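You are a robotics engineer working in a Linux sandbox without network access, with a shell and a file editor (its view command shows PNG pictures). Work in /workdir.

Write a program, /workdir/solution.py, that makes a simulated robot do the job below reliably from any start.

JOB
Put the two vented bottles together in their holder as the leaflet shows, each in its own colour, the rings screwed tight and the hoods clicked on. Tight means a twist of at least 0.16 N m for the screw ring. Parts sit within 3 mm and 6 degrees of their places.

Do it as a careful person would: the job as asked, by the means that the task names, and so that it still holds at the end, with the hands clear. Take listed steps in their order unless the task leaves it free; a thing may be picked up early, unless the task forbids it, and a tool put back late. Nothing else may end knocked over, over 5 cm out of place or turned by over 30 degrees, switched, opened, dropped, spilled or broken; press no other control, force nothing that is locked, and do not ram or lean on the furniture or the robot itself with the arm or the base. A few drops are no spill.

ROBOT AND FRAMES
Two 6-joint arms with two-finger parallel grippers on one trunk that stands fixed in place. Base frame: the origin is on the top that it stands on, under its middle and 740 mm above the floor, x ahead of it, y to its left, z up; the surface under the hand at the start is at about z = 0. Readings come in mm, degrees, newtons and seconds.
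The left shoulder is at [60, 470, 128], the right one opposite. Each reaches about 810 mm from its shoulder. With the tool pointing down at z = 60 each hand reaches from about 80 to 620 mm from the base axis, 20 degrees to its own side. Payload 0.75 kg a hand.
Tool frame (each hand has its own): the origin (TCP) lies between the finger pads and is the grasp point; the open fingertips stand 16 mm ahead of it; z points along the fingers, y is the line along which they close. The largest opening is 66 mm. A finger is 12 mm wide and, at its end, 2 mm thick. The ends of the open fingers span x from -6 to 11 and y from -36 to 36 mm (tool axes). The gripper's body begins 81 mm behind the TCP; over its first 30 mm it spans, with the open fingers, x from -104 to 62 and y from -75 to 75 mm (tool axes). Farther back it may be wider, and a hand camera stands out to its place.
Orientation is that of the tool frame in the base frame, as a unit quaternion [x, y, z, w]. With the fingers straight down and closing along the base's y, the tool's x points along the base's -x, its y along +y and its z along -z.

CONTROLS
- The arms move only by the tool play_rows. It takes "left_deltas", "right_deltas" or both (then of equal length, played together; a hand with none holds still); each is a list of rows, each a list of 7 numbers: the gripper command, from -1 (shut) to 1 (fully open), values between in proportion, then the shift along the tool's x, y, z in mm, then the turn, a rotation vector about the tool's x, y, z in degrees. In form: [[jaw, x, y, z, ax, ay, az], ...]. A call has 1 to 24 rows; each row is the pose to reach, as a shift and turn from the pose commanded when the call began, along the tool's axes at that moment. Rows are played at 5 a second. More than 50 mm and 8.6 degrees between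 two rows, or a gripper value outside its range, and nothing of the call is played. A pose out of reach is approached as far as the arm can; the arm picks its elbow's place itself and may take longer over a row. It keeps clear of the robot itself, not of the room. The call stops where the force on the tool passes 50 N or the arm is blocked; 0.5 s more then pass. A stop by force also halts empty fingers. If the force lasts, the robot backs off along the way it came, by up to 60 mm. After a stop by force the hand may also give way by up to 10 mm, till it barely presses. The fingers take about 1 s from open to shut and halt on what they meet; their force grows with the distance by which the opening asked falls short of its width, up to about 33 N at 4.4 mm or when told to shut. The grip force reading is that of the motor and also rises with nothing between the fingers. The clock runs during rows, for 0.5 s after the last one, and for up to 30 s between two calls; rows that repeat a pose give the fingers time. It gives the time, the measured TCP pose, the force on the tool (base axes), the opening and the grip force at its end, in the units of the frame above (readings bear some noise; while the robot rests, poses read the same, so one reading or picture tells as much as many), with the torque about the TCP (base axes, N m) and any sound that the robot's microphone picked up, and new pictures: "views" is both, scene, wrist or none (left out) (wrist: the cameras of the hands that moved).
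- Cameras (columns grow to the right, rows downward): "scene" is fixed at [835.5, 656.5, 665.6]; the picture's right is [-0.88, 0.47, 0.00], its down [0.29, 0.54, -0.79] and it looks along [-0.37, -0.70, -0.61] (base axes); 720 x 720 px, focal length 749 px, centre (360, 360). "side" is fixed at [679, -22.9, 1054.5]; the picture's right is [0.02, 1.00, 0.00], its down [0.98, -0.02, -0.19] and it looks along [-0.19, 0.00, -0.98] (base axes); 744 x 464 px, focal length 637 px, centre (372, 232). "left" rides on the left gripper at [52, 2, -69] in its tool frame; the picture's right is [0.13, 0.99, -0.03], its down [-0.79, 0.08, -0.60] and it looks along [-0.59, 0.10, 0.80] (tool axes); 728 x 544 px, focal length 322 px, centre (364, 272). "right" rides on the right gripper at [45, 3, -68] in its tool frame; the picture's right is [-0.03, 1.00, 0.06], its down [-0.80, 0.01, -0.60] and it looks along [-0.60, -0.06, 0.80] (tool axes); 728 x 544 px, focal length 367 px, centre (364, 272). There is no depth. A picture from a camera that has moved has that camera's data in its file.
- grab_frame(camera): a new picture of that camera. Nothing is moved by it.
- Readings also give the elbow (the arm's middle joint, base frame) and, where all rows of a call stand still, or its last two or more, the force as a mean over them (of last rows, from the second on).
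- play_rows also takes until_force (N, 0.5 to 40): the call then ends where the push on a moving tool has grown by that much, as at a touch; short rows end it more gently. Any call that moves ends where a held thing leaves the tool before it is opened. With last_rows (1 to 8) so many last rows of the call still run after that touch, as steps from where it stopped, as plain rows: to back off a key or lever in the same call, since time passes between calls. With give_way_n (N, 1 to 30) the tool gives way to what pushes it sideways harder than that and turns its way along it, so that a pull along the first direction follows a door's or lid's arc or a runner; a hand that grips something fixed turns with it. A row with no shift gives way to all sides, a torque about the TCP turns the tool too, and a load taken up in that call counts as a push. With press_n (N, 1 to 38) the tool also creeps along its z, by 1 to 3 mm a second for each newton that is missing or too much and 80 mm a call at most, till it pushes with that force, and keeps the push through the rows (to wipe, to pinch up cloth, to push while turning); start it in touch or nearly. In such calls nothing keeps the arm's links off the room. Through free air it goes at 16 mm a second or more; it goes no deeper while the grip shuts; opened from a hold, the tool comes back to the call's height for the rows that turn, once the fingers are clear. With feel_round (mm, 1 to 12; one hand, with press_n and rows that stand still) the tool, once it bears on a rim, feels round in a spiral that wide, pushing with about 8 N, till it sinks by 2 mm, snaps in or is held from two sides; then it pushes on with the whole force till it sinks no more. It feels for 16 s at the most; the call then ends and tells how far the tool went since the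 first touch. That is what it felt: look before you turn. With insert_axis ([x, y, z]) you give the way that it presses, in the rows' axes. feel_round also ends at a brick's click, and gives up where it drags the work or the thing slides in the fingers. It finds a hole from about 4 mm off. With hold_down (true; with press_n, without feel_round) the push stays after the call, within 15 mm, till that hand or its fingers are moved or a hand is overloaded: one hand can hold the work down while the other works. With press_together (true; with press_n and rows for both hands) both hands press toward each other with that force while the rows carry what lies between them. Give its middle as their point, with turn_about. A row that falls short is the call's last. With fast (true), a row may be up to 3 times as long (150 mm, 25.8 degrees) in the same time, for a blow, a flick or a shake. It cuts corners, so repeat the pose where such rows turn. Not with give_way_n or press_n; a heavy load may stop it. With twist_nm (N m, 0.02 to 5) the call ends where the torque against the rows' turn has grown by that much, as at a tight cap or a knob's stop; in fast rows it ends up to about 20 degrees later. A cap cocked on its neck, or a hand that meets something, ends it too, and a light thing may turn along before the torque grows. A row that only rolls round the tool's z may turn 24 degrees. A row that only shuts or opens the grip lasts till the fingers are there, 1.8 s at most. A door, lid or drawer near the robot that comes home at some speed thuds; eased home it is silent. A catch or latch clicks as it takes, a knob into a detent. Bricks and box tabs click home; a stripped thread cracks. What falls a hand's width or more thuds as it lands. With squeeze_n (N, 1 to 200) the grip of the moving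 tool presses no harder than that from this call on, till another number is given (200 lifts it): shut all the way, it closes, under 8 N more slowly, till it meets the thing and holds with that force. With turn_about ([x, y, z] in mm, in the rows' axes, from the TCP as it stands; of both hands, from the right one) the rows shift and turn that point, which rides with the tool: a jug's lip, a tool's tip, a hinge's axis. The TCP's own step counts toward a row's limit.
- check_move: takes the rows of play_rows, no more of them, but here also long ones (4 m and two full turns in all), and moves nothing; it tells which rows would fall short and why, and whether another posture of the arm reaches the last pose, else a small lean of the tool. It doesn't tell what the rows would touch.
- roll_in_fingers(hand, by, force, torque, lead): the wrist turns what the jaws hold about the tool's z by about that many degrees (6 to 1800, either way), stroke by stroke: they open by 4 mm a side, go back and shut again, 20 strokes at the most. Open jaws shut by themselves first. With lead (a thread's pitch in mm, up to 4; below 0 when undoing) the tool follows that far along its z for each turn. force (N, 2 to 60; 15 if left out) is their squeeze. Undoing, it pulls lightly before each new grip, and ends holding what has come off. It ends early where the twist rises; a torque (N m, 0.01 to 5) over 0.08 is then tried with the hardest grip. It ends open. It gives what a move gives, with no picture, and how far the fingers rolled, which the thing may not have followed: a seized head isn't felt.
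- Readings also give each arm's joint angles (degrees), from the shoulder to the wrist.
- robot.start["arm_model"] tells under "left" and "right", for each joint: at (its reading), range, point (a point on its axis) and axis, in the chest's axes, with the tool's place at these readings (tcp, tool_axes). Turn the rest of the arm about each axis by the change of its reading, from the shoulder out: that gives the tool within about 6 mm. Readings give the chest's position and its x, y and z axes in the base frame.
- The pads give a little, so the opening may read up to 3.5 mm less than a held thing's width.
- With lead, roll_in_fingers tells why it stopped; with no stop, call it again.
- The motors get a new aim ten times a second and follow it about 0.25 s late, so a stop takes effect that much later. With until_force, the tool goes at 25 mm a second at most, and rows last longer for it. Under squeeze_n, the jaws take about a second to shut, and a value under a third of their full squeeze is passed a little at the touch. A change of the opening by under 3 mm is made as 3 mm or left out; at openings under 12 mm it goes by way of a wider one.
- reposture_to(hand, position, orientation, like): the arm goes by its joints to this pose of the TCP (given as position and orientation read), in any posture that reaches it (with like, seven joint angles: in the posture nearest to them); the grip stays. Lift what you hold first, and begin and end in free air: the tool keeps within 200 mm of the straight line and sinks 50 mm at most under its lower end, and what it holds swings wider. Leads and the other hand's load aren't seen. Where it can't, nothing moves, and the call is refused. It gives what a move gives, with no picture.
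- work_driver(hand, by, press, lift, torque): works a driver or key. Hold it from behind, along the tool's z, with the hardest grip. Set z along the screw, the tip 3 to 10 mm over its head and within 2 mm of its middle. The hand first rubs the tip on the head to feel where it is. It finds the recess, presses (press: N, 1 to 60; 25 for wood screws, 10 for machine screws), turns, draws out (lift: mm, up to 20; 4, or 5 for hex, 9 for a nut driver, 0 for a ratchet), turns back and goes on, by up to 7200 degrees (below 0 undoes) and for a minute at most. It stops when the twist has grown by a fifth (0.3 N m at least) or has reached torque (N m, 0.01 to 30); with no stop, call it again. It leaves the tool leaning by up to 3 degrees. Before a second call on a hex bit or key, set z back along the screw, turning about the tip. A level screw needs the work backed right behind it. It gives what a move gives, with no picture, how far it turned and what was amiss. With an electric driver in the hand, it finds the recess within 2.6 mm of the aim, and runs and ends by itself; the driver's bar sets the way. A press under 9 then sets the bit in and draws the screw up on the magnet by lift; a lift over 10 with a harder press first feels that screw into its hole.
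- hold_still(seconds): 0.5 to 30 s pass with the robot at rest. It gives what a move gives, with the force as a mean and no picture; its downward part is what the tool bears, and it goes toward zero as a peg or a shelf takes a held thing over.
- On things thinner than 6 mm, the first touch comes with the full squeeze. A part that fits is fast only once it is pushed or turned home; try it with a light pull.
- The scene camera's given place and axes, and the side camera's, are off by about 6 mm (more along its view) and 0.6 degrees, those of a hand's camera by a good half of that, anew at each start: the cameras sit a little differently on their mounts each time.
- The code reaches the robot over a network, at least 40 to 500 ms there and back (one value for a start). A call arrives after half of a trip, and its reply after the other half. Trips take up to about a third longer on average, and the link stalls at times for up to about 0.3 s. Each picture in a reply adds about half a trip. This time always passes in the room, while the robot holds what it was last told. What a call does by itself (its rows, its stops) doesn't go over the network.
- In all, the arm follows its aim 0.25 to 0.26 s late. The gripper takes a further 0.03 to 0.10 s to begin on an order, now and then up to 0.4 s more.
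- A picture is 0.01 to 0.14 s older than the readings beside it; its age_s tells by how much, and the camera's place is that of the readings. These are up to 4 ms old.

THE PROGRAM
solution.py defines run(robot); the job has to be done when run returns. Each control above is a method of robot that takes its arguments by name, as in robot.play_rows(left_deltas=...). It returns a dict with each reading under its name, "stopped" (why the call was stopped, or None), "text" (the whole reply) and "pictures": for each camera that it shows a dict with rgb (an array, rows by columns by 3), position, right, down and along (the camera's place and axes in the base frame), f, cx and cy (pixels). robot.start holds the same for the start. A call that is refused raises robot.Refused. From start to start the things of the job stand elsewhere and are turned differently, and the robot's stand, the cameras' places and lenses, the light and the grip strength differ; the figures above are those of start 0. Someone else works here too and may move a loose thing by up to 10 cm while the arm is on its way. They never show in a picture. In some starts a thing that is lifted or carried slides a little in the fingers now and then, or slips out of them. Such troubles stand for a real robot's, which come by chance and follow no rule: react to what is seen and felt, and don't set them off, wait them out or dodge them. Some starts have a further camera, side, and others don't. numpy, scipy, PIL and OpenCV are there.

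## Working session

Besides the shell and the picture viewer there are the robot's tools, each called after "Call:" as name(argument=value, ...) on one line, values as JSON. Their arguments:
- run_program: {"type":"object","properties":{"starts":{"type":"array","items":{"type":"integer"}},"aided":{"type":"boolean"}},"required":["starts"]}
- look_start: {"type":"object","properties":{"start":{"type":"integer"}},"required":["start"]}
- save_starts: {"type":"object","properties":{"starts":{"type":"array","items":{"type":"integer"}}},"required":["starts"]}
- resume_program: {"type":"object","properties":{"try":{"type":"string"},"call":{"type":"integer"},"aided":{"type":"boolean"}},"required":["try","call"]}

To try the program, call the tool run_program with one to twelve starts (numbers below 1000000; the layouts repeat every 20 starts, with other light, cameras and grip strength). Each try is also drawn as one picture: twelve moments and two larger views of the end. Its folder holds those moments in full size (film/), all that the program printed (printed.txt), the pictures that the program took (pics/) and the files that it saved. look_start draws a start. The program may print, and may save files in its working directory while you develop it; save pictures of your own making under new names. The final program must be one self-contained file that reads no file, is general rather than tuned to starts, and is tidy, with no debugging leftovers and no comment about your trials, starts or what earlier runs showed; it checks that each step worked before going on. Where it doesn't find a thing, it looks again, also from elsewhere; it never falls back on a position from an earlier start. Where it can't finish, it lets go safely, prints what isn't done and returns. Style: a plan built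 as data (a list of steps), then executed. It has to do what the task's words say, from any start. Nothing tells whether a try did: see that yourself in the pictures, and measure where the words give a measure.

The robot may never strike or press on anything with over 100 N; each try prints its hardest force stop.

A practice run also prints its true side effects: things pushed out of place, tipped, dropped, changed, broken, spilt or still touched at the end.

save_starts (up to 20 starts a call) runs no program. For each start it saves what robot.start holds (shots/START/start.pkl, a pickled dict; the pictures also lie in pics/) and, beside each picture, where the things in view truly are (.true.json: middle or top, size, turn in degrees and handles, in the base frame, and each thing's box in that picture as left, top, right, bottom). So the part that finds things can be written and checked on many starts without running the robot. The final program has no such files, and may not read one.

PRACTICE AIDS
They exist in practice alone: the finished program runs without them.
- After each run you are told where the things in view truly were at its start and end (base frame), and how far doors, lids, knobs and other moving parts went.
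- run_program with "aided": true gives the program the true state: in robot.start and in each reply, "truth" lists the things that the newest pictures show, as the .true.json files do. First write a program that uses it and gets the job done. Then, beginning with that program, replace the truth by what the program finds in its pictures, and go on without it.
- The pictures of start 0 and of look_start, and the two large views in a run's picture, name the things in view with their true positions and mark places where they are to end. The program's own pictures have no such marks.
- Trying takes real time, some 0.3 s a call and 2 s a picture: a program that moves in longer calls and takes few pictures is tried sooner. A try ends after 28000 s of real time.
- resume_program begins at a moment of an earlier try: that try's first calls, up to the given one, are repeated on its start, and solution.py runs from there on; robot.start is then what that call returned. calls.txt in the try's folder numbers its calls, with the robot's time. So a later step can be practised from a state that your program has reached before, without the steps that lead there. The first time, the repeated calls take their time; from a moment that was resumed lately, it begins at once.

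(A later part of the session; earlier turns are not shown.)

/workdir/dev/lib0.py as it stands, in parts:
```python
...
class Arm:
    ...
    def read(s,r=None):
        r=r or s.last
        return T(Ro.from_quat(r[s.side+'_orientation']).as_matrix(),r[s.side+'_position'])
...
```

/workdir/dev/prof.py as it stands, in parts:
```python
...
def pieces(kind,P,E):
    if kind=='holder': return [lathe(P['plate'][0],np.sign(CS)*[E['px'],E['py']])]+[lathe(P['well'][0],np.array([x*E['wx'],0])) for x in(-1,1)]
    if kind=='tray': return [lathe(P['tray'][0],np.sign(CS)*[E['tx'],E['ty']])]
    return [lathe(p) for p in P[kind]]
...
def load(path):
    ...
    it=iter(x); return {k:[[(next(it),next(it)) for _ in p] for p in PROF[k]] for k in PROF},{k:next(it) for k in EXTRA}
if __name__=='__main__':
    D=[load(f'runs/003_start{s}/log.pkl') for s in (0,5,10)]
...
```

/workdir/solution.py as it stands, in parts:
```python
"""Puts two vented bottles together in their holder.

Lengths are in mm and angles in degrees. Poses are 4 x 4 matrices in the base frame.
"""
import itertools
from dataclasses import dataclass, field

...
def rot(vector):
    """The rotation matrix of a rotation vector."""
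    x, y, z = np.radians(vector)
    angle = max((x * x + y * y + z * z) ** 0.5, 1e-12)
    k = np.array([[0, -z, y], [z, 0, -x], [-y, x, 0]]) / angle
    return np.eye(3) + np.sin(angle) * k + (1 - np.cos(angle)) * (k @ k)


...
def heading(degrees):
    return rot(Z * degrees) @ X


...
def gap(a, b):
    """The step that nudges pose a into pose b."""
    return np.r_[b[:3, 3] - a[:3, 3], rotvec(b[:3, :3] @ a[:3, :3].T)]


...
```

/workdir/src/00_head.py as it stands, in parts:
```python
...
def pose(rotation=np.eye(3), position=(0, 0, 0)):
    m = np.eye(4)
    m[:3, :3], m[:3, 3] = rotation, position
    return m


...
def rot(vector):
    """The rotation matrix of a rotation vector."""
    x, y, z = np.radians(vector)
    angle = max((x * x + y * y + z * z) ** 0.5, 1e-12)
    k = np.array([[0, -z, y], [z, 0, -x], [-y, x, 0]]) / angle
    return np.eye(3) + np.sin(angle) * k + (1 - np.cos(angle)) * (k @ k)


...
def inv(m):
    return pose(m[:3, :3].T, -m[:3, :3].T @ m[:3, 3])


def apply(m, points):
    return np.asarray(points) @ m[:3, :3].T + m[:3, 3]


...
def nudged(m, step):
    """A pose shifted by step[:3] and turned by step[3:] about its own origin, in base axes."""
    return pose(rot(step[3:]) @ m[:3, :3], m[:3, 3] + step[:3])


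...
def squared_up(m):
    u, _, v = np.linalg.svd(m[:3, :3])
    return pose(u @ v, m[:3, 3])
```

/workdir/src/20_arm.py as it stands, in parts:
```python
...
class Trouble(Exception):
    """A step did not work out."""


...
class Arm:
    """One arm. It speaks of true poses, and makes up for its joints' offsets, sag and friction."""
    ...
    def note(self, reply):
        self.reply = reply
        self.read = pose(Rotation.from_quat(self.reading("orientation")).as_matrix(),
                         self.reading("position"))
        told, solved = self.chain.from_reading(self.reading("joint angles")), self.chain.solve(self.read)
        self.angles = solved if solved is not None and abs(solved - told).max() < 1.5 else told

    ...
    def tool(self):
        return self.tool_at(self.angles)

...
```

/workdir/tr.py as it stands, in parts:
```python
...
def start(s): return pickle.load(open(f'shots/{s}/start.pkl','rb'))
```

View /workdir/v/a.png

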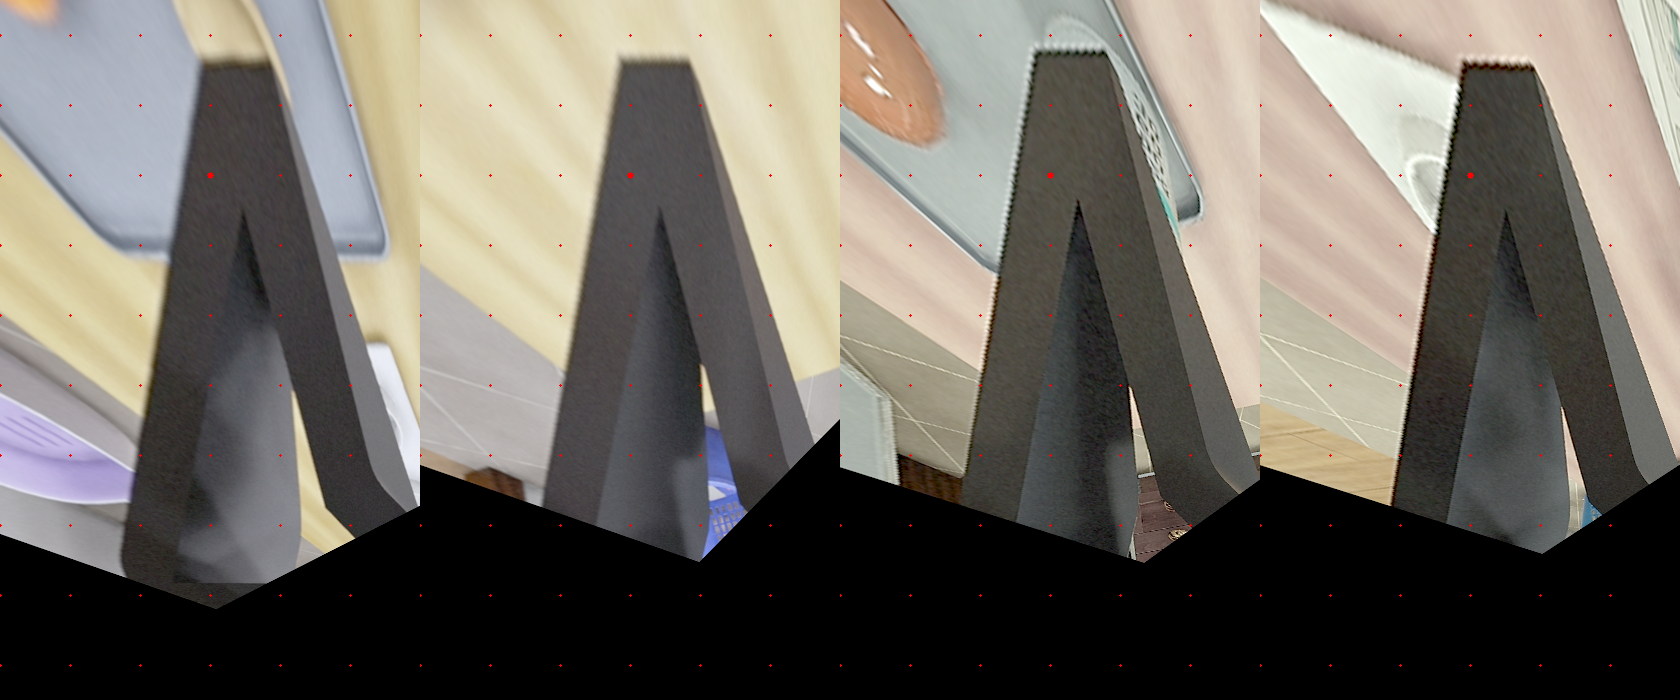

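```bash
cd /workdir
cat > dev/leaf.py <<'E'
import pickle
for f in ('00_head','10_kin','20_arm'): exec(open(f'/workdir/src/{f}.py').read())
CAL=pickle.load(open('dev/cal.pkl','rb')); ims=[]
for s,side,i in ((10,'left',8),(10,'left',6),(5,'left',8),(5,'right',22),(5,'left',16),(10,'right',20)):
    log=pickle.load(open(f'runs/011_start{s}/log.pkl','rb')); r=log[i-1][2]; p=log[i][2]['pictures'][side]
    class R: start=log[0][2]
    a=Arm(R,side); a.errors=CAL[s,side]; a.note(r); m=R.start['arm_model'][side]
    if i==8: print(np.array(m['tool_axes'])@(np.array(m['point'])[4:]-m['tcp']).T, np.array(m['tool_axes'])@m['axis'][6])
    C=squared_up(pose(np.array([p['right'],p['down'],p['along']]).T,p['position'])); C=a.tool@nudged(inv(a.read)@C,a.errors[12:]); im=p['rgb'][...,::-1].copy()
    def pl(P,c):
        q=apply(inv(C),P); q=q[q[:,2]>10]; uv=q[:,:2]/q[:,2:]*p['f']+[363.5,271.5]
        for u in uv: cv2.circle(im,tuple(u.round().astype(int).tolist()),1,c,-1)
    T=[t for e in log for t in e[2].get('truth',[])]; L=[t for t in T if t['name']=='leaflet'][0]; z0=L['foot_top_z'][0]
    M=pose(rot(Z*L['yaw']),[*L['centre'][:2],z0])
    for Q in ([[-210,-96,0],[210,-96,0],[210,96,0],[-210,96,0]],[[-210,-96,0],[210,-96,0],[210,30,265],[-210,30,265]]):
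        pl(apply(M,np.concatenate([np.linspace(Q[k],Q[k-1],40) for k in range(4)])),(0,0,255))
    for t in {tuple(t['centre']):t for t in T if 'tray' in t['name']}.values():
        sc=t['size'][0]/280; pl(apply(pose(rot(Z*t['yaw']),[*t['centre'][:2],z0]),np.array([[x,y,49] for x in(-20,0,20) for y in (20,40,60)])*sc),(0,255,255))
    ims.append(cv2.resize(im,None,fx=.85,fy=.85,interpolation=cv2.INTER_AREA))
cv2.imwrite('v/a.png',np.vstack([np.hstack(ims[:3]),np.hstack(ims[3:])]))
E
python3 dev/leaf.py; mkdir -p old && cp src/*.py old/
```

```text
[[ 5.7855130e+01 -1.3379000e-01 -8.8910000e-02]
 [ 7.9895910e+01 -8.1180000e-02 -3.5570000e-02]
 [-1.8382110e+02 -1.9976508e+02 -9.5031280e+01]] [-8.48710000e-04 -8.10200000e-05 -1.00002211e+00]
[[ 7.6634580e+01 -1.1846000e-01 -1.0900000e-02]
 [-6.3700710e+01  8.4410000e-02  6.5650000e-02]
 [-2.0671285e+02 -1.9977677e+02 -9.5035950e+01]] [-7.65380000e-04  3.17000000e-06 -1.00008163e+00]
```

View /workdir/v/a.png

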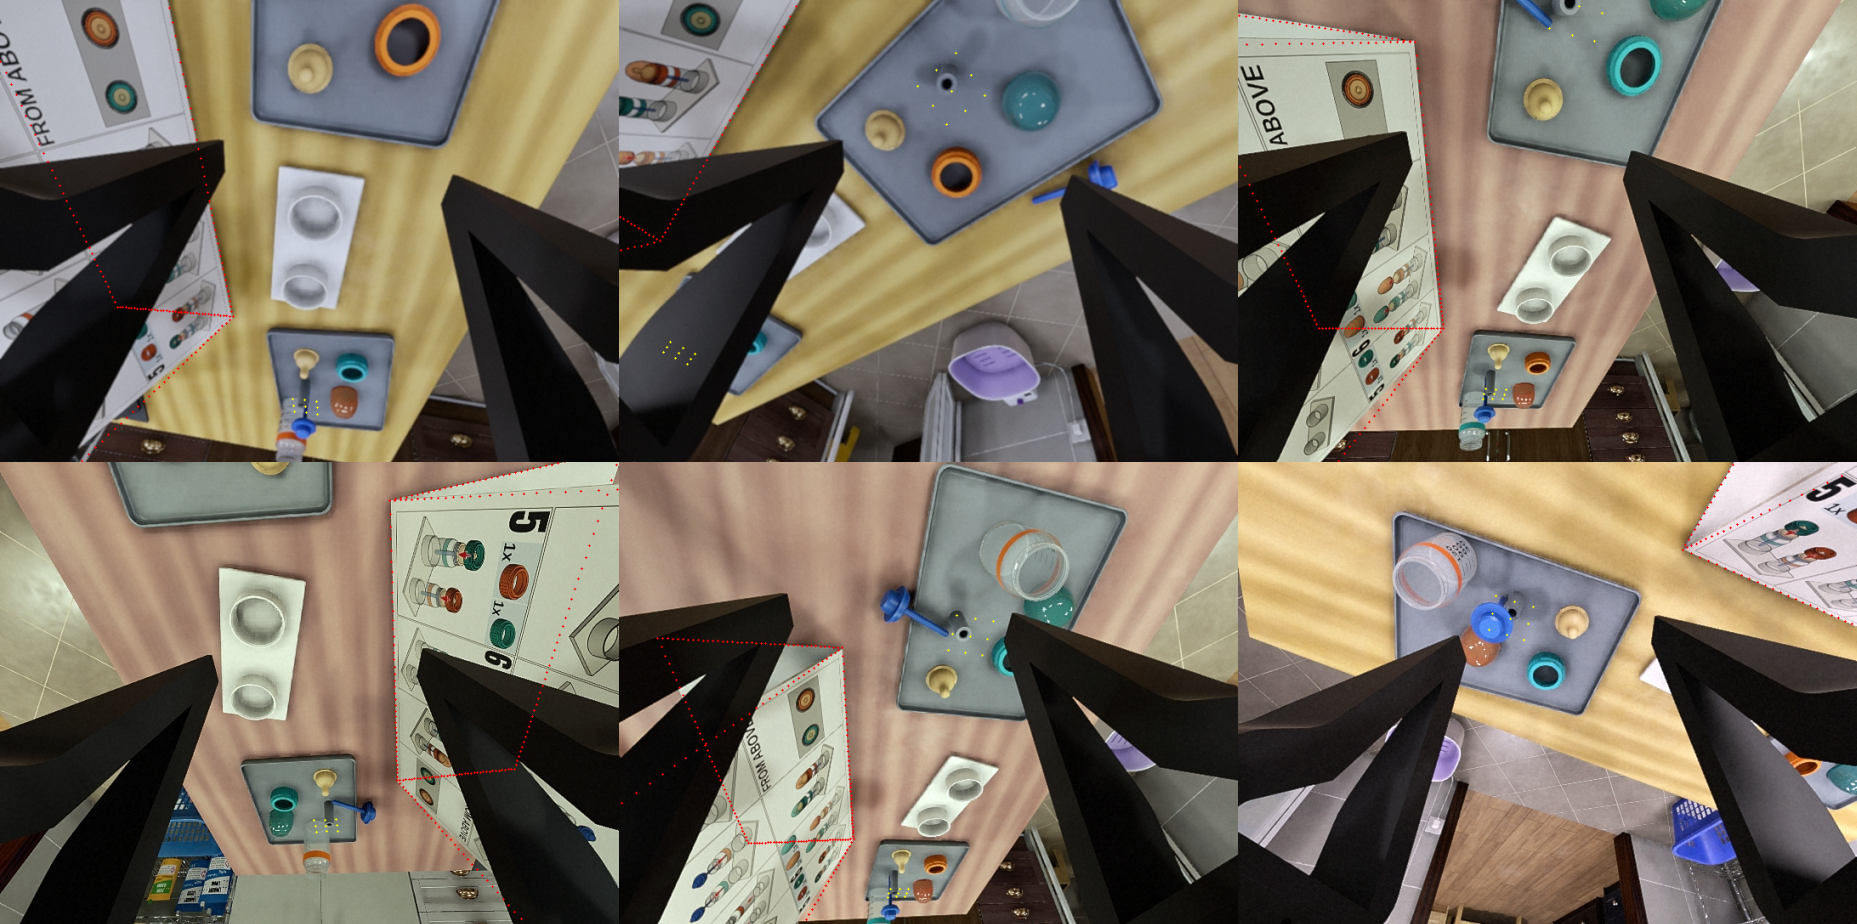

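```bash
cd /workdir && rm src/*.py && cat > src/00_head.py <<'E'
"""Puts two vented bottles together in their holder.

The hands' cameras are matched against the outlines of the known shapes. That gives the places of
the things and, at the same time, the errors of the arms. Lengths are in mm and angles in degrees.
Poses are 4 x 4 matrices in the base frame, or stacks of them.
"""
import copy
import itertools
from dataclasses import dataclass

import cv2
import numpy as np
from scipy.spatial import cKDTree
from scipy.spatial.transform import Rotation


class Trouble(Exception):
    """A step did not work out."""


# ---------------------------------------------------------------- geometry

X, Y, Z = np.eye(3)
norm = np.linalg.norm


def unit(v):
    return v / np.maximum(norm(v, axis=-1, keepdims=True), 1e-9)


def ramp(value, zero, one):
    return np.clip((value - zero) / (one - zero), 0, 1)


def pose(rotation=np.eye(3), position=(0, 0, 0)):
    m = np.zeros(np.broadcast_shapes(np.shape(rotation)[:-2], np.shape(position)[:-1]) + (4, 4))
    m[..., :3, :3], m[..., :3, 3], m[..., 3, 3] = rotation, position, 1
    return m


def shift(v):
    return pose(position=v)


def rot(vector):
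    """The rotation matrix of a rotation vector."""
    rotation = Rotation.from_rotvec(np.radians(vector).reshape(-1, 3))
    return rotation.as_matrix().reshape(np.shape(vector) + (3,))


def rotvec(m):
    return np.degrees(Rotation.from_matrix(m[..., :3, :3]).as_rotvec())


def spin(axis, degrees):
    return pose(rot(np.multiply.outer(degrees, axis)))


def inv(m):
    back = m[..., :3, :3].swapaxes(-1, -2)
    return pose(back, -(back @ m[..., :3, 3:])[..., 0])


def apply(m, points):
    offset = m[..., :3, 3] if np.ndim(points) == 1 else m[..., None, :3, 3]
    return points @ m[..., :3, :3].swapaxes(-1, -2) + offset


def tilt(m):
    """The angle between a pose's z and straight up."""
    return np.degrees(np.arccos(np.clip(m[..., 2, 2], -1, 1)))


def bearing(v):
    return np.degrees(np.arctan2(v[..., 1], v[..., 0]))


def levelled(m):
    """The nearest pose whose z points straight up."""
    return pose(rot(unit(np.cross(m[:3, 2], Z)) * tilt(m)) @ m[:3, :3], m[:3, 3])


def nudged(m, step):
    """A pose shifted by the first half of a step and turned about its origin by the second."""
    return pose(rot(step[..., 3:]) @ m[:3, :3], m[:3, 3] + step[..., :3])


def gap(a, b):
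    """The step that nudges pose a into pose b."""
    return np.r_[b[:3, 3] - a[:3, 3], rotvec(b[:3, :3] @ a[:3, :3].T)]


def squared_up(axes, position):
    """The pose that has these rounded axes."""
    u, _, v = np.linalg.svd(np.transpose(axes))
    return pose(u @ v, position)


def hinges(axes, pivots):
    """As columns, the twists of one degree about each axis."""
    return np.radians(np.c_[np.cross(pivots, axes), axes]).T


def nudge_twists(frame, pivot):
    """As columns, the twists of a nudge in a frame's axes."""
    axes = frame[:3, :3].T
    return np.c_[np.c_[axes, np.zeros((3, 3))].T, hinges(axes, pivot)]


def grid(*ranges):
    return np.stack(np.meshgrid(*ranges, indexing="ij"), -1).reshape(-1, len(ranges)).astype(float)


def eased(count):
    return (1 - np.cos(np.linspace(0, np.pi, count + 1)[1:, None])) / 2


E
cat > src/10_kin.py <<'E'
# ---------------------------------------------------------------- kinematics

class Chain:
    """A six-joint arm with a ball wrist. Its angles are zero with the arm stretched along x."""

    AXES = (Z, Y, Y, X, Y, X)
    TOOL = pose(np.array([-Z, Y, X]).T)

    def __init__(self, model, chest):
        self.real = [i for i, (low, high) in enumerate(model["range"]) if high > low]
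        points, axes, at, ranges = (np.array(model[key])[self.real]
                                    for key in ("point", "axis", "at", "range"))
        self.shoulder = points[1] + chest
        self.upper, self.fore = norm(points[2] - points[1]), norm(points[4] - points[2])
        self.hand = norm(model["tcp"] - points[4])
        angles = self.solve(squared_up(model["tool_axes"], model["tcp"] + chest))
        self.sign = np.sign((self.joints(angles)[0] * axes).sum(1))
        self.zero = angles - self.sign * at
        self.low, self.high = np.sort(ranges.T * self.sign + self.zero, 0)

    def from_reading(self, reading):
        return np.array(reading)[self.real] * self.sign + self.zero

    def to_reading(self, angles):
        reading = np.zeros(7)
        reading[self.real] = (angles - self.zero) * self.sign
        return reading.tolist()

    def frames(self, angles):
        """The frame at the far end of each link."""
        frame, frames = shift(self.shoulder), []
        lengths = (0, self.upper, self.fore, 0, 0, self.hand)
        for axis, angle, length in zip(self.AXES, np.moveaxis(angles, -1, 0), lengths):
            frame = frame @ spin(axis, angle) @ shift(X * length)
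            frames.append(frame)
        return frames

    def joints(self, angles):
        """The axes of the joints, and a point on each."""
        frames = self.frames(angles)
        return (np.array([frame[:3, :3] @ axis for frame, axis in zip(frames, self.AXES)]),
                np.array([self.shoulder] + [frame[:3, 3] for frame in frames[:-1]]))

    def tool(self, angles):
        return self.frames(angles)[-1] @ self.TOOL

    def solve(self, tool):
        """The angles that give a tool pose with the elbow up. If it is too far, the elbow is 0."""
        x, y, z = np.moveaxis(apply(tool, -Z * self.hand) - self.shoulder, -1, 0)
        cosine = (x * x + y * y + z * z - self.upper ** 2 - self.fore ** 2) / (2 * self.upper * self.fore)
        waist, elbow = np.arctan2(y, x), np.arccos(np.clip(cosine, -1, 1))
        lift = (np.arctan2(-z, np.hypot(x, y))
                - np.arctan2(self.fore * np.sin(elbow), self.upper + self.fore * np.cos(elbow)))
        forearm = spin(Z, np.degrees(waist)) @ spin(Y, np.degrees(lift + elbow))
        r = np.moveaxis(inv(forearm) @ tool @ inv(self.TOOL), (-2, -1), (0, 1))
        wrist = np.arctan2(r[1, 0], -r[2, 0]), np.arccos(np.clip(r[0, 0], -1, 1)), np.arctan2(r[0, 1], r[0, 2])
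        return np.degrees(np.stack([waist, lift, elbow, *wrist], -1))


E
cat > src/20_shapes.py <<'E'
# ---------------------------------------------------------------- shapes

CIRCLE = apply(spin(Z, np.arange(0.1, 360, 7.5)), X)


class Piece:
    """A convex solid: a profile of (radius, height) turned about z, and pulled apart by a stretch.

    A bore (radius, floor) hollows it from above. A backdrop never hides another piece.
    """

    def __init__(self, *profile, tint=None, stretch=(0, 0), place=np.eye(4), bore=None, backdrop=False):
        self.tint, self.stretch, self.bore, self.backdrop = tint, stretch, bore, backdrop
        self.into = inv(place)
        self.points = apply(place, np.concatenate(
            [CIRCLE * radius + np.sign(CIRCLE) * (*stretch, 0) + Z * height for radius, height in profile]))
        corners = np.array([(0, profile[0][1]), *profile, (0, profile[-1][1])], float)
        self.normals = unit(np.diff(corners, axis=0)[:, ::-1] * (1, -1))
        self.offsets = (self.normals * corners[:-1]).sum(1)

    def distance(self, points):
        local = apply(self.into, points)
        radius, height = norm(np.maximum(abs(local[:, :2]) - self.stretch, 0), axis=1), local[:, 2]
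        distance = (self.normals @ [radius, height] - self.offsets[:, None]).max(0)
        if self.bore:
            distance = np.maximum(distance, np.minimum(self.bore[0] - radius, height - self.bore[1]))
        return distance


class Border:
    """A circle (radius, height) where a tint begins, on a face with the given outward direction."""

    def __init__(self, at, toward, outward, tint=None, centre=(0, 0, 0)):
        self.tint = tint
        self.points = CIRCLE * at[0] + Z * at[1] + centre
        self.toward = CIRCLE * toward[0] + Z * toward[1]
        self.outward = CIRCLE * outward[0] + Z * outward[1]


class Shape:
    """A kind of thing at its nominal size, with the tilts at which it can rest on a table."""

    def __init__(self, name, pieces, borders=(), rests=(0,), scales=True):
        self.name, self.pieces, self.borders, self.rests, self.scales = name, pieces, borders, rests, scales
        self.points = np.concatenate([piece.points for piece in pieces])
        self.height = self.points[:, 2].max()
        self.middle = Z * self.height / 2
        self.extent = norm(self.points - self.middle, axis=1).max()
        self.radius = norm(self.points[:, :2], axis=1).max()
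        self.round = not any(any(piece.stretch) for piece in pieces)

    def attitudes(self, rests):
        """The ways in which it can rest on z = 0 with its middle over the origin."""
        for rest in rests:
            step = 4 if not self.round else 15 if rest % 180 else 360
            lying = spin(Y, rest) @ shift(-self.middle)
            yield from spin(Z, np.arange(0, 360, step)) @ shift(-Z * apply(lying, self.points)[:, 2].min()) @ lying


TRAY_FLOOR, TRAY_RIM, WELL_OFFSET, WELL_WALL = 3.5, 11.0, 57.0, 29.2
SOCKET = (0, 50, 0)
LEAFLET_FACE = shift(-Y * 96) @ spin(X, 66) @ shift(Y * 145)

BOTTLE = Shape("bottle", [Piece((24, 0), (27, 3), (27, 77), (21.5, 86), tint="clear"),
                          Piece((21.5, 86), (21.5, 99), tint="clear")],
               [Border((27, 64.5), (0, 1), (1, 0)), Border((27, 76), (0, -1), (1, 0))], rests=(0, 90, 180))
VENT = Shape("vent", [Piece((3.7, 0), (3.7, 66.5)), Piece((15.6, 66.5), (17, 71.5)),
                      Piece((21, 71.5), (21, 74)), Piece((11, 74), (11, 84), (10, 85.6))],
             rests=(0, 76, 86, 134, 180))
TEAT = Shape("teat", [Piece((21, 0), (21, 2.5)), Piece((16.6, 2.5), (16.6, 11), (13.8, 15.7), (6.1, 23)),
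                      Piece((6.1, 23), (6.1, 35), (4.2, 38.5), (0.5, 40))], rests=(0, 113))
RING = Shape("ring", [Piece((26.3, 0), (26.3, 15.5), (22.7, 21), bore=(17, -99))],
             [Border((17, 21), (1, 0), (0, 1)), Border((23, 0), (1, 0), (0, -1))], rests=(0, 90, 180))
HOOD = Shape("hood", [Piece((25.5, 0), (24.8, 9), (24.1, 17), (23, 23), (18.4, 33), (14.9, 36), (7, 39.2),
                            (0.5, 40))], rests=(0, 100, 140, 180))
HOLDER = Shape("holder", [Piece((3, 0), (3, 6), stretch=(102, 45), backdrop=True)]
               + [Piece((30.6, 6), (30.6, 32), place=shift(X * x), bore=(27.6, 8))
                  for x in (-WELL_OFFSET, WELL_OFFSET)])
TRAY = Shape("tray", [Piece((12, 0), (14, TRAY_RIM), stretch=(126, 86), bore=(11, TRAY_FLOOR), backdrop=True),
                      Piece((7.5, 3), (7.5, 49), place=shift(SOCKET), tint="clear")])
LEAFLET = Shape("leaflet", [Piece((1, 0), (1, 2), stretch=(209, 95), backdrop=True),
                            Piece((1, -2), (1, 0), stretch=(209, 144), place=LEAFLET_FACE, backdrop=True)],
                scales=False)

OPEN, TIP, PAD = 66.0, 16.4, 4.0  # widest opening, z of the fingertips, x of the middle of the pads
# Cuts through a finger: z, least x, greatest x, thickness.
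FINGER = np.array([(TIP, -1.3, 8.6, 2), (-42, -11, 23.5, 15), (-58, -14, 38, 36), (-81, -14, 44, 42)])
# Balls that cover the gripper's body, the box on its back and the wrist: x, y, z, radius.
PALM = np.array([*((x, y, -102, 23) for x in (-10, 15, 40) for y in (-54, -27, 0, 27, 54)),
                 (-55, 0, -125, 30), (-85, 0, -115, 36), (0, 0, -145, 38), (0, 0, -190, 38)], float)


def finger_points(opening, sign):
    """Points on the skin of one finger, in the tool frame."""
    z = np.array([TIP, 11, 5, -2, -10, -20, -30, -42, -50, -58, -70, -81])
    low, high, thick = (np.interp(-z, -FINGER[:, 0], column) for column in FINGER.T[1:])
    return np.concatenate([np.c_[x, sign * (opening / 2 + y), z]
                           for x in (low, (low + high) / 2, high) for y in (0 * thick, thick)])


E
cat > src/30_belief.py <<'E'
# ---------------------------------------------------------------- what is known

class Belief:
    """All unknown errors: their best values, and their mean and covariance before the newest look."""

    def __init__(self):
        self.value, self.mean, self.covariance = np.zeros(0), np.zeros(0), np.zeros((0, 0))

    def add(self, spread):
        block = np.arange(len(self.value), len(self.value) + len(spread))
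        self.value, self.mean, self.covariance = (
            np.pad(array, (0, len(spread))) for array in (self.value, self.mean, self.covariance))
        self.forget(block, spread)
        return block

    def forget(self, block, spread):
        """Drops what pictures told about these unknowns, but keeps their values as a first guess."""
        self.mean[block] = self.covariance[block] = self.covariance[:, block] = 0
        self.loosen(block, spread)

    def restart(self, block, spread):
        self.value[block] = 0
        self.forget(block, spread)

    def loosen(self, block, spread):
        self.covariance[block, block] += np.square(spread)

    def posterior(self, information):
        covariance = np.linalg.solve(np.eye(len(self.value)) + self.covariance @ information, self.covariance)
        return (covariance + covariance.T) / 2

    def improve(self, information, pull):
        self.value = self.mean + self.posterior(information) @ (pull + information @ (self.value - self.mean))

    def accept(self, information):
        self.mean, self.covariance = self.value.copy(), self.posterior(information)


class Thing:
    """A thing, at an uncertain pose on its parent: the table, the holder or an arm."""

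    def __init__(self, world, shape, tint):
        self.world, self.shape, self.tint = world, shape, tint
        self.block = world.belief.add(np.zeros(6))
        self.parent = self.anchor = None
        self.seen = False

    def __str__(self):
        return self.shape.name if self.tint == "pale" else f"{self.tint} {self.shape.name}"

    def attach(self, parent, at, spread):
        self.parent, self.anchor, self.seen = parent, inv(parent.pose) @ at, True
        self.world.belief.restart(self.block, spread)

    @property
    def scale(self):
        return self.world.scale if self.shape.scales else 1.0

    @property
    def local(self):
        middle = shift(self.shape.middle)
        return nudged(self.anchor @ middle, self.world.belief.value[self.block]) @ inv(middle)

    @property
    def pose(self):
        return self.parent.pose @ self.local

    @property
    def middle(self):
        return apply(self.pose, self.shape.middle * self.scale)

    def points(self, at):
        return apply(at, self.shape.points * self.scale)

    def twists(self):
        """How each unknown moves it."""
        twists = self.parent.twists()
        twists[:, self.block] = nudge_twists(self.parent.pose, apply(self.pose, self.shape.middle))
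        return twists

    def distance(self, points, cutoff=70.0):
        """How far points lie from it; all that is farther than the cutoff counts as that far."""
        local = apply(inv(self.pose), points) / self.scale
        near = np.square(local - self.shape.middle).sum(-1) < (self.shape.extent + cutoff) ** 2
        distance = np.full(near.shape, cutoff)
        if near.any():
            distance[near] = np.min([piece.distance(local[near]) for piece in self.shape.pieces], 0) * self.scale
        return distance


class Table:
    """The level top on which everything stands."""

    SPREAD = (7.0,)

    def __init__(self, belief):
        self.belief, self.block = belief, belief.add(self.SPREAD)

    @property
    def height(self):
        return self.belief.value[self.block[0]]

    @property
    def pose(self):
        return shift(Z * self.height)

    def twists(self):
        twists = np.zeros((6, len(self.belief.value)))
        twists[2, self.block] = 1
        return twists


E
cat > src/40_arm.py <<'E'
# ---------------------------------------------------------------- arms

DOWN = spin(Y, 180)
ROLL = np.eye(6)[5]


def pointing(position, toward, lean=0.0, roll=0.0):
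    """A tool pose with the fingers leaning from straight down toward a heading."""
    return shift(position) @ spin(Z, toward) @ spin(Y, -lean) @ DOWN @ spin(Z, roll)


def camera_pose(picture):
    return squared_up([picture["right"], picture["down"], picture["along"]], picture["position"])


class Arm:
    """One arm. It speaks of true poses, and makes up for its joints' offsets, sag and friction."""

    # Spread of the lasting errors: joint offsets, the pose of the foot, the pose of the camera.
    SPREAD = (1.2, 1, 1, 3, 2.5, 3, 4, 4, 4, 0.3, 0.3, 0.3, 4, 4, 4, 0.3, 0.3, 0.3)
    WOBBLE = (0.03, 0.05, 0.06, 0.1, 0.1, 0.1)  # what the joint offsets change by with posture
    STIFFNESS = np.radians([43, 265, 227, 78, 37, 10.4])  # N m for each degree

    def __init__(self, robot, side, belief):
        self.robot, self.side, self.belief = robot, side, belief
        self.chain = Chain(robot.start["arm_model"][side], np.array(robot.start["chest position"]))
        self.low = np.maximum(self.chain.low + 5, [-150, -150, 16, -165, 12, -180])
        self.high = np.minimum(self.chain.high - 5, [150, 20, 150, 165, 120, 180])
        self.block = belief.add(self.SPREAD)
        self.wobbles = itertools.cycle([belief.add(self.WOBBLE) for _ in range(8)])
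        self.wobble = next(self.wobbles)
        self.trim, self.white = np.zeros((2, 6)), np.ones(3, np.float32)
        self.opening, self.held, self.heard = OPEN, None, ""
        self.note(robot.start)
        self.mount = inv(self.chain.tool(self.angles)) @ camera_pose(robot.start["pictures"][side])
        self.aim, self.aim_known = self.angles - self.band(self.angles).mean(0), False

    def note(self, reply):
        self.reply = reply
        self.heard += "".join(line for line in reply["text"].splitlines() if "heard" in line)
        read = pose(Rotation.from_quat(self.reading("orientation")).as_matrix(), self.reading("position"))
        told, solved = self.chain.from_reading(self.reading("joint angles")), self.chain.solve(read)
        self.angles = solved if abs(solved - told).max() < 1.5 else told

    def reading(self, name):
        return self.reply[f"{self.side}_{name}"]

    def photograph(self):
        picture = self.robot.grab_frame(camera=self.side)["pictures"][self.side]
        self.angles = self.chain.solve(camera_pose(picture) @ inv(self.mount))
        self.wobble = next(self.wobbles)
        self.belief.restart(self.wobble, self.WOBBLE)
        return picture

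    @property
    def offsets(self):
        return self.belief.value[self.block[:6]] + self.belief.value[self.wobble]

    @property
    def foot(self):
        shoulder = shift(self.chain.shoulder)
        return nudged(shoulder, self.belief.value[self.block[6:12]]) @ inv(shoulder)

    def tool_at(self, angles):
        return self.foot @ self.chain.tool(angles + self.offsets)

    @property
    def pose(self):
        return self.tool_at(self.angles)

    @property
    def camera(self):
        return self.pose @ nudged(self.mount, self.belief.value[self.block[12:]])

    def twists(self):
        """How each unknown moves the tool."""
        twists, foot = np.zeros((6, len(self.belief.value))), self.foot
        axes, pivots = self.chain.joints(self.angles + self.offsets)
        twists[:, self.block[:6]] = twists[:, self.wobble] = hinges(axes @ foot[:3, :3].T, apply(foot, pivots))
        twists[:, self.block[6:12]] = nudge_twists(np.eye(4), apply(foot, self.chain.shoulder))
        return twists

    def camera_twists(self):
        twists = self.twists()
        twists[:, self.block[12:]] = nudge_twists(self.pose, self.camera[:3, 3])
        return twists

    def angles_for(self, tool):
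        return self.chain.solve(inv(self.foot) @ tool) - self.offsets

    def allows(self, angles):
        return ((angles > self.low) & (angles < self.high)).all(-1)

    def body(self, angles, opening):
        """Centres and radii of balls that cover the fingers, the hand and the links."""
        fingers = np.concatenate([finger_points(opening, sign) for sign in (-1, 1)])
        frames = [self.foot @ frame for frame in self.chain.frames(angles + self.offsets)]
        link = np.outer(np.arange(0, -240, -30), X)
        centres = [apply(frames[5] @ Chain.TOOL, np.r_[fingers, PALM[:, :3]]),
                   apply(frames[2], link - X * 30), apply(frames[1], link)]
        return np.concatenate(centres, -2), np.r_[np.zeros(len(fingers)), PALM[:, 3], np.full(2 * len(link), 36)]

    def band(self, angles):
        """Where the joints come to rest against their aim, after rising (row 0) or falling (row 1)."""
        upper, fore = np.cos(np.radians([angles[1], angles[1] + angles[2]]))
        load = upper + fore
        return self.trim + [[-0.28, 0.54 * load - 0.45, 0.15 * fore, -0.2, -0.1, -0.2],
                            [0.25, 1.3 * load - 0.15, 1.15 * fore, 0.15, 0.3, 0.2]]


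E
cat > src/50_view.py <<'E'
# ---------------------------------------------------------------- pictures

# For each colour: its hue, the half-width of its hues, and its least saturation.
HUES = {"blue": (222, 18, 0.4), "latex": (40, 16, 0.22), "teal": (172, 22, 0.3), "orange": (20, 14, 0.42)}
WAYS = apply(spin(Z, np.arange(0, 360, 22.5)), X)[:, :2].astype(np.float32)


def sample(image, pixels):
    """The image's values at pixels (..., 2), interpolated."""
    rows = pixels.reshape(-1, pixels.shape[-2], 2).astype(np.float32)
    values = cv2.remap(image, rows, None, cv2.INTER_LINEAR, borderMode=cv2.BORDER_REPLICATE)
    return values.reshape(pixels.shape[:-1] + image.shape[2:])


@dataclass
class Outline:
    """Points where a tint should end in a picture, with the outward direction in that picture."""

    tint: str
    points: np.ndarray
    normals: np.ndarray

    def only(self, keep):
        return Outline(self.tint, self.points[keep], self.normals[keep])


class Silhouette:
    """The polygon that a convex solid fills in a picture."""

    def __init__(self, view, owner, points, tint, backdrop=False):
        self.view, self.owner, self.tint, self.backdrop = view, owner, tint, backdrop
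        self.distance = norm(points.mean(0) - view.camera[:3, 3])
        pixels, _ = view.project(points)
        order = cv2.convexHull(pixels.astype(np.float32), returnPoints=False)[:, 0]
        order = np.r_[order, order[0]]
        self.corners, self.pixels = points[order], pixels[order]
        sides = np.diff(self.pixels, axis=0)
        self.lengths, self.normals = norm(sides, axis=1), unit(sides[:, ::-1] * (1, -1))
        self.offsets = (self.normals * self.pixels[:-1]).sum(1)
        self.low, self.high = self.pixels.min(0) - 4, self.pixels.max(0) + 4

    def covers(self, pixels, margin):
        return (pixels @ self.normals.T - self.offsets).max(1) < margin

    def outline(self):
        ends = np.r_[0, np.cumsum(self.lengths)]
        spacing = max(4, ends[-1] / (200 if self.backdrop else 80))
        along = np.arange(0.01, ends[-1], spacing)
        side = np.searchsorted(ends, along) - 1
        part = ((along - ends[side]) / self.lengths[side])[:, None]
        return Outline(self.tint, self.corners[side] * (1 - part) + self.corners[side + 1] * part,
                       self.normals[side])


class View:
    """A picture from a hand's camera, with the state of both arms when it was taken."""

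    def __init__(self, arm, other):
        picture = arm.photograph()
        self.arm, self.other = copy.copy(arm), copy.copy(other)
        self.raw, self.focal = picture["rgb"], picture["f"]
        self.centre = np.array([picture["cx"], picture["cy"]]) - 0.5
        self.size = np.array(self.raw.shape[1::-1])
        self.develop()
        self.aim()

    def develop(self):
        self.rgb = cv2.GaussianBlur(self.raw.astype(np.float32), (0, 0), 0.6) / self.arm.white
        self.hsv = cv2.split(cv2.cvtColor(self.rgb / 255, cv2.COLOR_RGB2HSV))
        self.tints, self.fringes = {}, {}

    def aim(self):
        self.camera = self.arm.camera

    def project(self, points):
        local = (points - self.camera[:3, 3]) @ self.camera[:3, :3]
        depth = np.maximum(local[..., 2:], 3)
        return local[..., :2] / depth * self.focal + self.centre, depth[..., 0]

    def shows(self, pixels):
        return ((pixels > 6) & (pixels < self.size - 7)).all(-1)

    def tint(self, name):
        """How well each pixel has a tint, from 0 to 1."""
        if name not in self.tints:
            hue, saturation, value = self.hsv
            if name in HUES:
                centre, width, least = HUES[name]
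                match = (ramp(abs((hue - centre + 180) % 360 - 180), width + 10, width)
                         * ramp(saturation, least - 0.12, least) * ramp(value, 0.08, 0.16))
            elif name == "dark":
                match = ramp(value, 0.45, 0.3)
            else:
                match = ramp(saturation, 0.33, 0.2) * ramp(value, 0.12, 0.22)
            self.tints[name] = match
        return self.tints[name]

    def fringe(self, tint, slack):
        """For each outward direction and each cell of slack pixels, how well a tint ends near there."""
        if (tint, slack) not in self.fringes:
            across, down = (cv2.Sobel(self.rgb, -1, *order, scale=0.25) for order in ((1, 0), (0, 1)))
            xx, xy, yy = (np.einsum("ijk,ijk->ij", a, b) for a, b in ((across, across), (across, down), (down, down)))
            layers, match, cell = [], self.tint(tint), np.ones((slack + 1, slack + 1), np.uint8)
            for x, y in WAYS:
                along = np.maximum(x * x * xx + 2 * x * y * xy + y * y * yy, 0)
                edge = ramp(np.sqrt(along) - np.sqrt(abs(xx + yy - along)), 3, 14)
                step = np.rint([2.2 * y, 2.2 * x]).astype(int)
                edge *= np.roll(match, step, (0, 1)) * (1 - 0.5 * np.roll(match, -2 * step, (0, 1)))
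                layers.append(cv2.GaussianBlur(cv2.dilate(edge, cell)[::slack, ::slack], (3, 3), 0.7))
            self.fringes[tint, slack] = np.array(layers)
        return self.fringes[tint, slack]

    def match(self, outline, points, slack, free):
        """How well an outline fits at each of many sets of points, and how much of it shows there."""
        pixels, _ = self.project(points)
        column, row = np.moveaxis(np.clip(pixels, 0, self.size - slack - 1).round().astype(int), -1, 0)
        way = np.rint(bearing(outline.normals) / 22.5).astype(int) % 16
        shown = self.shows(pixels) & free[row, column]
        fringe = self.fringe(outline.tint, slack)[way, (row + slack // 2) // slack, (column + slack // 2) // slack]
        return (fringe * shown).mean(-1), shown.mean(-1)

    def silhouettes(self, thing, at):
        solids = [(piece, apply(at, piece.points * thing.scale)) for piece in thing.shape.pieces]
        pixels, depth = self.project(np.concatenate([points for _, points in solids]))
        ahead = pixels[depth > 15]
        if len(ahead) < 0.7 * len(pixels) or (ahead.max(0) < 0).any() or (ahead.min(0) > self.size).any():
            return []
        return [Silhouette(self, thing, self.cropped(points), piece.tint or thing.tint, piece.backdrop)
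                for piece, points in solids]

    def cropped(self, points):
        """The corners of that part of a convex solid which lies ahead of the camera."""
        depth = (points - self.camera[:3, 3]) @ self.camera[:3, 2] - 40
        ahead, behind = np.flatnonzero(depth > 0), np.flatnonzero(depth <= 0)
        if not len(behind) or not len(ahead):
            return points
        a, b = grid(ahead[::6], behind[::6]).astype(int).T
        return np.r_[points[ahead], points[a] + (points[b] - points[a]) * (depth[a] / (depth[a] - depth[b]))[:, None]]

    def free(self, silhouettes=()):
        """The pixels that show neither the robot nor one of these silhouettes."""
        mask = np.ones(self.raw.shape[:2], np.uint8)
        fingers = [Silhouette(self, None, apply(self.arm.pose, finger_points(self.arm.reading("width"), sign)), "dark")
                   for sign in (-1, 1)]
        for silhouette in [*fingers, *silhouettes]:
            polygon = np.clip(silhouette.pixels, -20000, 20000).astype(np.int32)
            cv2.fillPoly(mask, [polygon], 0)
            cv2.polylines(mask, [polygon], True, 0, 9 if silhouette in fingers else 3)
        centres, radii = self.other.body(self.other.angles, self.other.reading("width"))
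        for pixel, depth, radius in zip(*self.project(centres), radii):
            if depth > 60:
                cv2.circle(mask, pixel.astype(int).tolist(), int(max(radius, 4) * self.focal / depth), 0, -1)
        return mask > 0

    def outlines(self, thing, at, silhouettes):
        """For each tint, the outline of a thing that the silhouettes leave in sight, and its share."""
        own = [silhouette for silhouette in silhouettes if silhouette.owner is thing]
        lines = [(silhouette, silhouette.outline()) for silhouette in own]
        lines += [(None, self.border(border, thing, at)) for border in thing.shape.borders if own]
        kept = {}
        for source, line in lines:
            if not len(line.points):
                continue
            pixels, _ = self.project(line.points)
            inner, hidden = np.zeros((2, len(pixels)), bool)
            low, high, base = pixels.min(0), pixels.max(0), source or own[0]
            for other in silhouettes:
                if other is source or (other.low > high).any() or (other.high < low).any():
                    continue
                if other.owner is thing:
                    if source and other.backdrop <= source.backdrop:
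                        inner |= other.covers(pixels, 1)
                elif not other.backdrop and (base.backdrop or other.distance < base.distance
                                             or line.tint in (other.tint, "clear")):
                    hidden |= other.covers(pixels, 3)
            kept.setdefault(line.tint, []).append((line.points[~inner], line.normals[~inner], hidden[~inner]))
        merged = {tint: [np.concatenate(arrays) for arrays in zip(*parts)] for tint, parts in kept.items()}
        return {tint: (Outline(tint, points, normals).only(~hidden), len(points))
                for tint, (points, normals, hidden) in merged.items()}

    def border(self, border, thing, at):
        points = apply(at, border.points * thing.scale)
        pixels, _ = self.project(points)
        normals = unit((np.roll(pixels, 1, 0) - np.roll(pixels, -1, 0))[:, ::-1] * (1, -1))
        inside, _ = self.project(points + border.toward @ at[:3, :3].T)
        normals *= np.sign((normals * (pixels - inside)).sum(1, keepdims=True))
        facing = (unit(self.camera[:3, 3] - points) * (border.outward @ at[:3, :3].T)).sum(1) > 0.15
        return Outline(border.tint or thing.tint, points, normals).only(facing)

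    def fingertips(self):
        """The ends and the far edges of the pads."""
        points, normals, tool = [], [], self.arm.pose
        for sign in (-1, 1):
            near, far, back = ([x, sign * self.arm.reading("width") / 2, z]
                               for z, x in (FINGER[0, [0, 2]], FINGER[0, :2], FINGER[1, :2]))
            for edge, third in ((np.linspace(near, far, 16)[2:-2], back), (np.linspace(far, back, 24)[1:-6], near)):
                pixels, _ = self.project(apply(tool, np.array([edge[0], edge[-1], third])))
                normal = unit((pixels[1] - pixels[0])[::-1] * (1, -1))
                points.append(apply(tool, edge))
                normals.append(np.tile(normal * np.sign(normal @ (pixels[0] - pixels[2])), (len(edge), 1)))
        return Outline("dark", np.concatenate(points), np.concatenate(normals))

    def measure(self, outline, reach):
        """How far outward of each outline point its tint truly ends, and how distinctly."""
        pixels, _ = self.project(outline.points)
        steps = np.arange(-reach - 4, reach + 4.1, 0.5)
        probes = pixels[:, None] + outline.normals[:, None] * steps[:, None]
        aside = outline.normals[:, None, ::-1] * (1, -1)
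        colours = (sample(self.rgb, probes + aside * 0.7) + sample(self.rgb, probes - aside * 0.7)) / 2
        match, slope = sample(self.tint(outline.tint), probes), np.zeros(probes.shape[:2])
        slope[:, 2:-2] = norm(colours[:, 4:] - colours[:, :-4], axis=2)
        i, rows = np.arange(8, len(steps) - 8), np.arange(len(pixels))
        inside, outside = (match[:, i - 3] + match[:, i - 5]) / 2, (match[:, i + 5] + match[:, i + 8]) / 2
        peak = (slope[:, i] >= slope[:, i - 1]) & (slope[:, i] >= slope[:, i + 1])
        merit = peak * np.sqrt(slope[:, i]) * inside * (1 - 0.7 * outside) * np.exp(-0.5 * (steps[i] / reach) ** 2)
        best = merit.argmax(1)
        before, top, after = (slope[rows, i[best] + k] for k in (-1, 0, 1))
        fine = np.clip(0.25 * (before - after) / np.minimum(before - 2 * top + after, -1e-6), -0.5, 0.5)
        return steps[i[best]] + fine, peak[rows, best] * inside[rows, best] * ramp(top, 6, 16)

    def wrenches(self, outline):
        """How many pixels outward each outline point goes for each entry of a twist."""
        pixels, depth = self.project(outline.points)
        local = np.c_[outline.normals * self.focal, -(outline.normals * (pixels - self.centre)).sum(1)]
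        gain = local / depth[:, None] @ self.camera[:3, :3].T
        return np.c_[gain, np.cross(outline.points, gain)]


E
cat > src/60_world.py <<'E'
# ---------------------------------------------------------------- finding and following things

COLOURS = ("teal", "orange")
WIDE, NARROW = (20, 14, 9, 6, 4, 3), (5, 4, 3, 3)  # how many pixels off each round of a fit looks for edges
SIGHT = 520.0  # how far from a camera things are sought and judged


@dataclass
class Evidence:
    """How much of a thing's outline should show in a view, and how much of that was found."""

    view: View
    shown: float
    support: float


class World:
    """The arms and the things, as far as the pictures have told about them."""

    SCALE_SPREAD = (0.04,)

    def __init__(self, robot):
        self.belief = Belief()
        self.left, self.right = self.arms = [Arm(robot, side, self.belief) for side in ("left", "right")]
        self.table, self.scale_block = Table(self.belief), self.belief.add(self.SCALE_SPREAD)
        self.holder, self.leaflet = Thing(self, HOLDER, "pale"), Thing(self, LEAFLET, "pale")
        self.trays = [Thing(self, TRAY, "pale") for _ in COLOURS]
        self.parts = [Thing(self, shape, tint or colour) for colour in COLOURS for shape, tint
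                      in ((BOTTLE, None), (VENT, "blue"), (TEAT, "latex"), (RING, None), (HOOD, None))]
        self.things = [*self.trays, self.holder, self.leaflet, *self.parts]
        self.covered = set()
        self.random = np.random.default_rng(0)

    @property
    def scale(self):
        return 0.98 + self.belief.value[self.scale_block[0]]

    @property
    def in_sight(self):
        return [thing for thing in self.things if thing.seen and thing not in self.covered]

    def other(self, arm):
        return self.right if arm.side == "left" else self.left

    def floor(self, points):
        """The height above the table of what lies under points: nothing, a tray or its rim."""
        heights = np.zeros(len(points))
        for tray in self.trays:
            if tray.parent:
                local = apply(inv(tray.pose), points)[:, :2] / self.scale
                radius = norm(np.maximum(abs(local) - TRAY.pieces[0].stretch, 0), axis=1)
                heights += np.select([radius < 10, radius < 15], [TRAY_FLOOR, TRAY_RIM]) * self.scale
        return heights

    def lay(self, thing, at):
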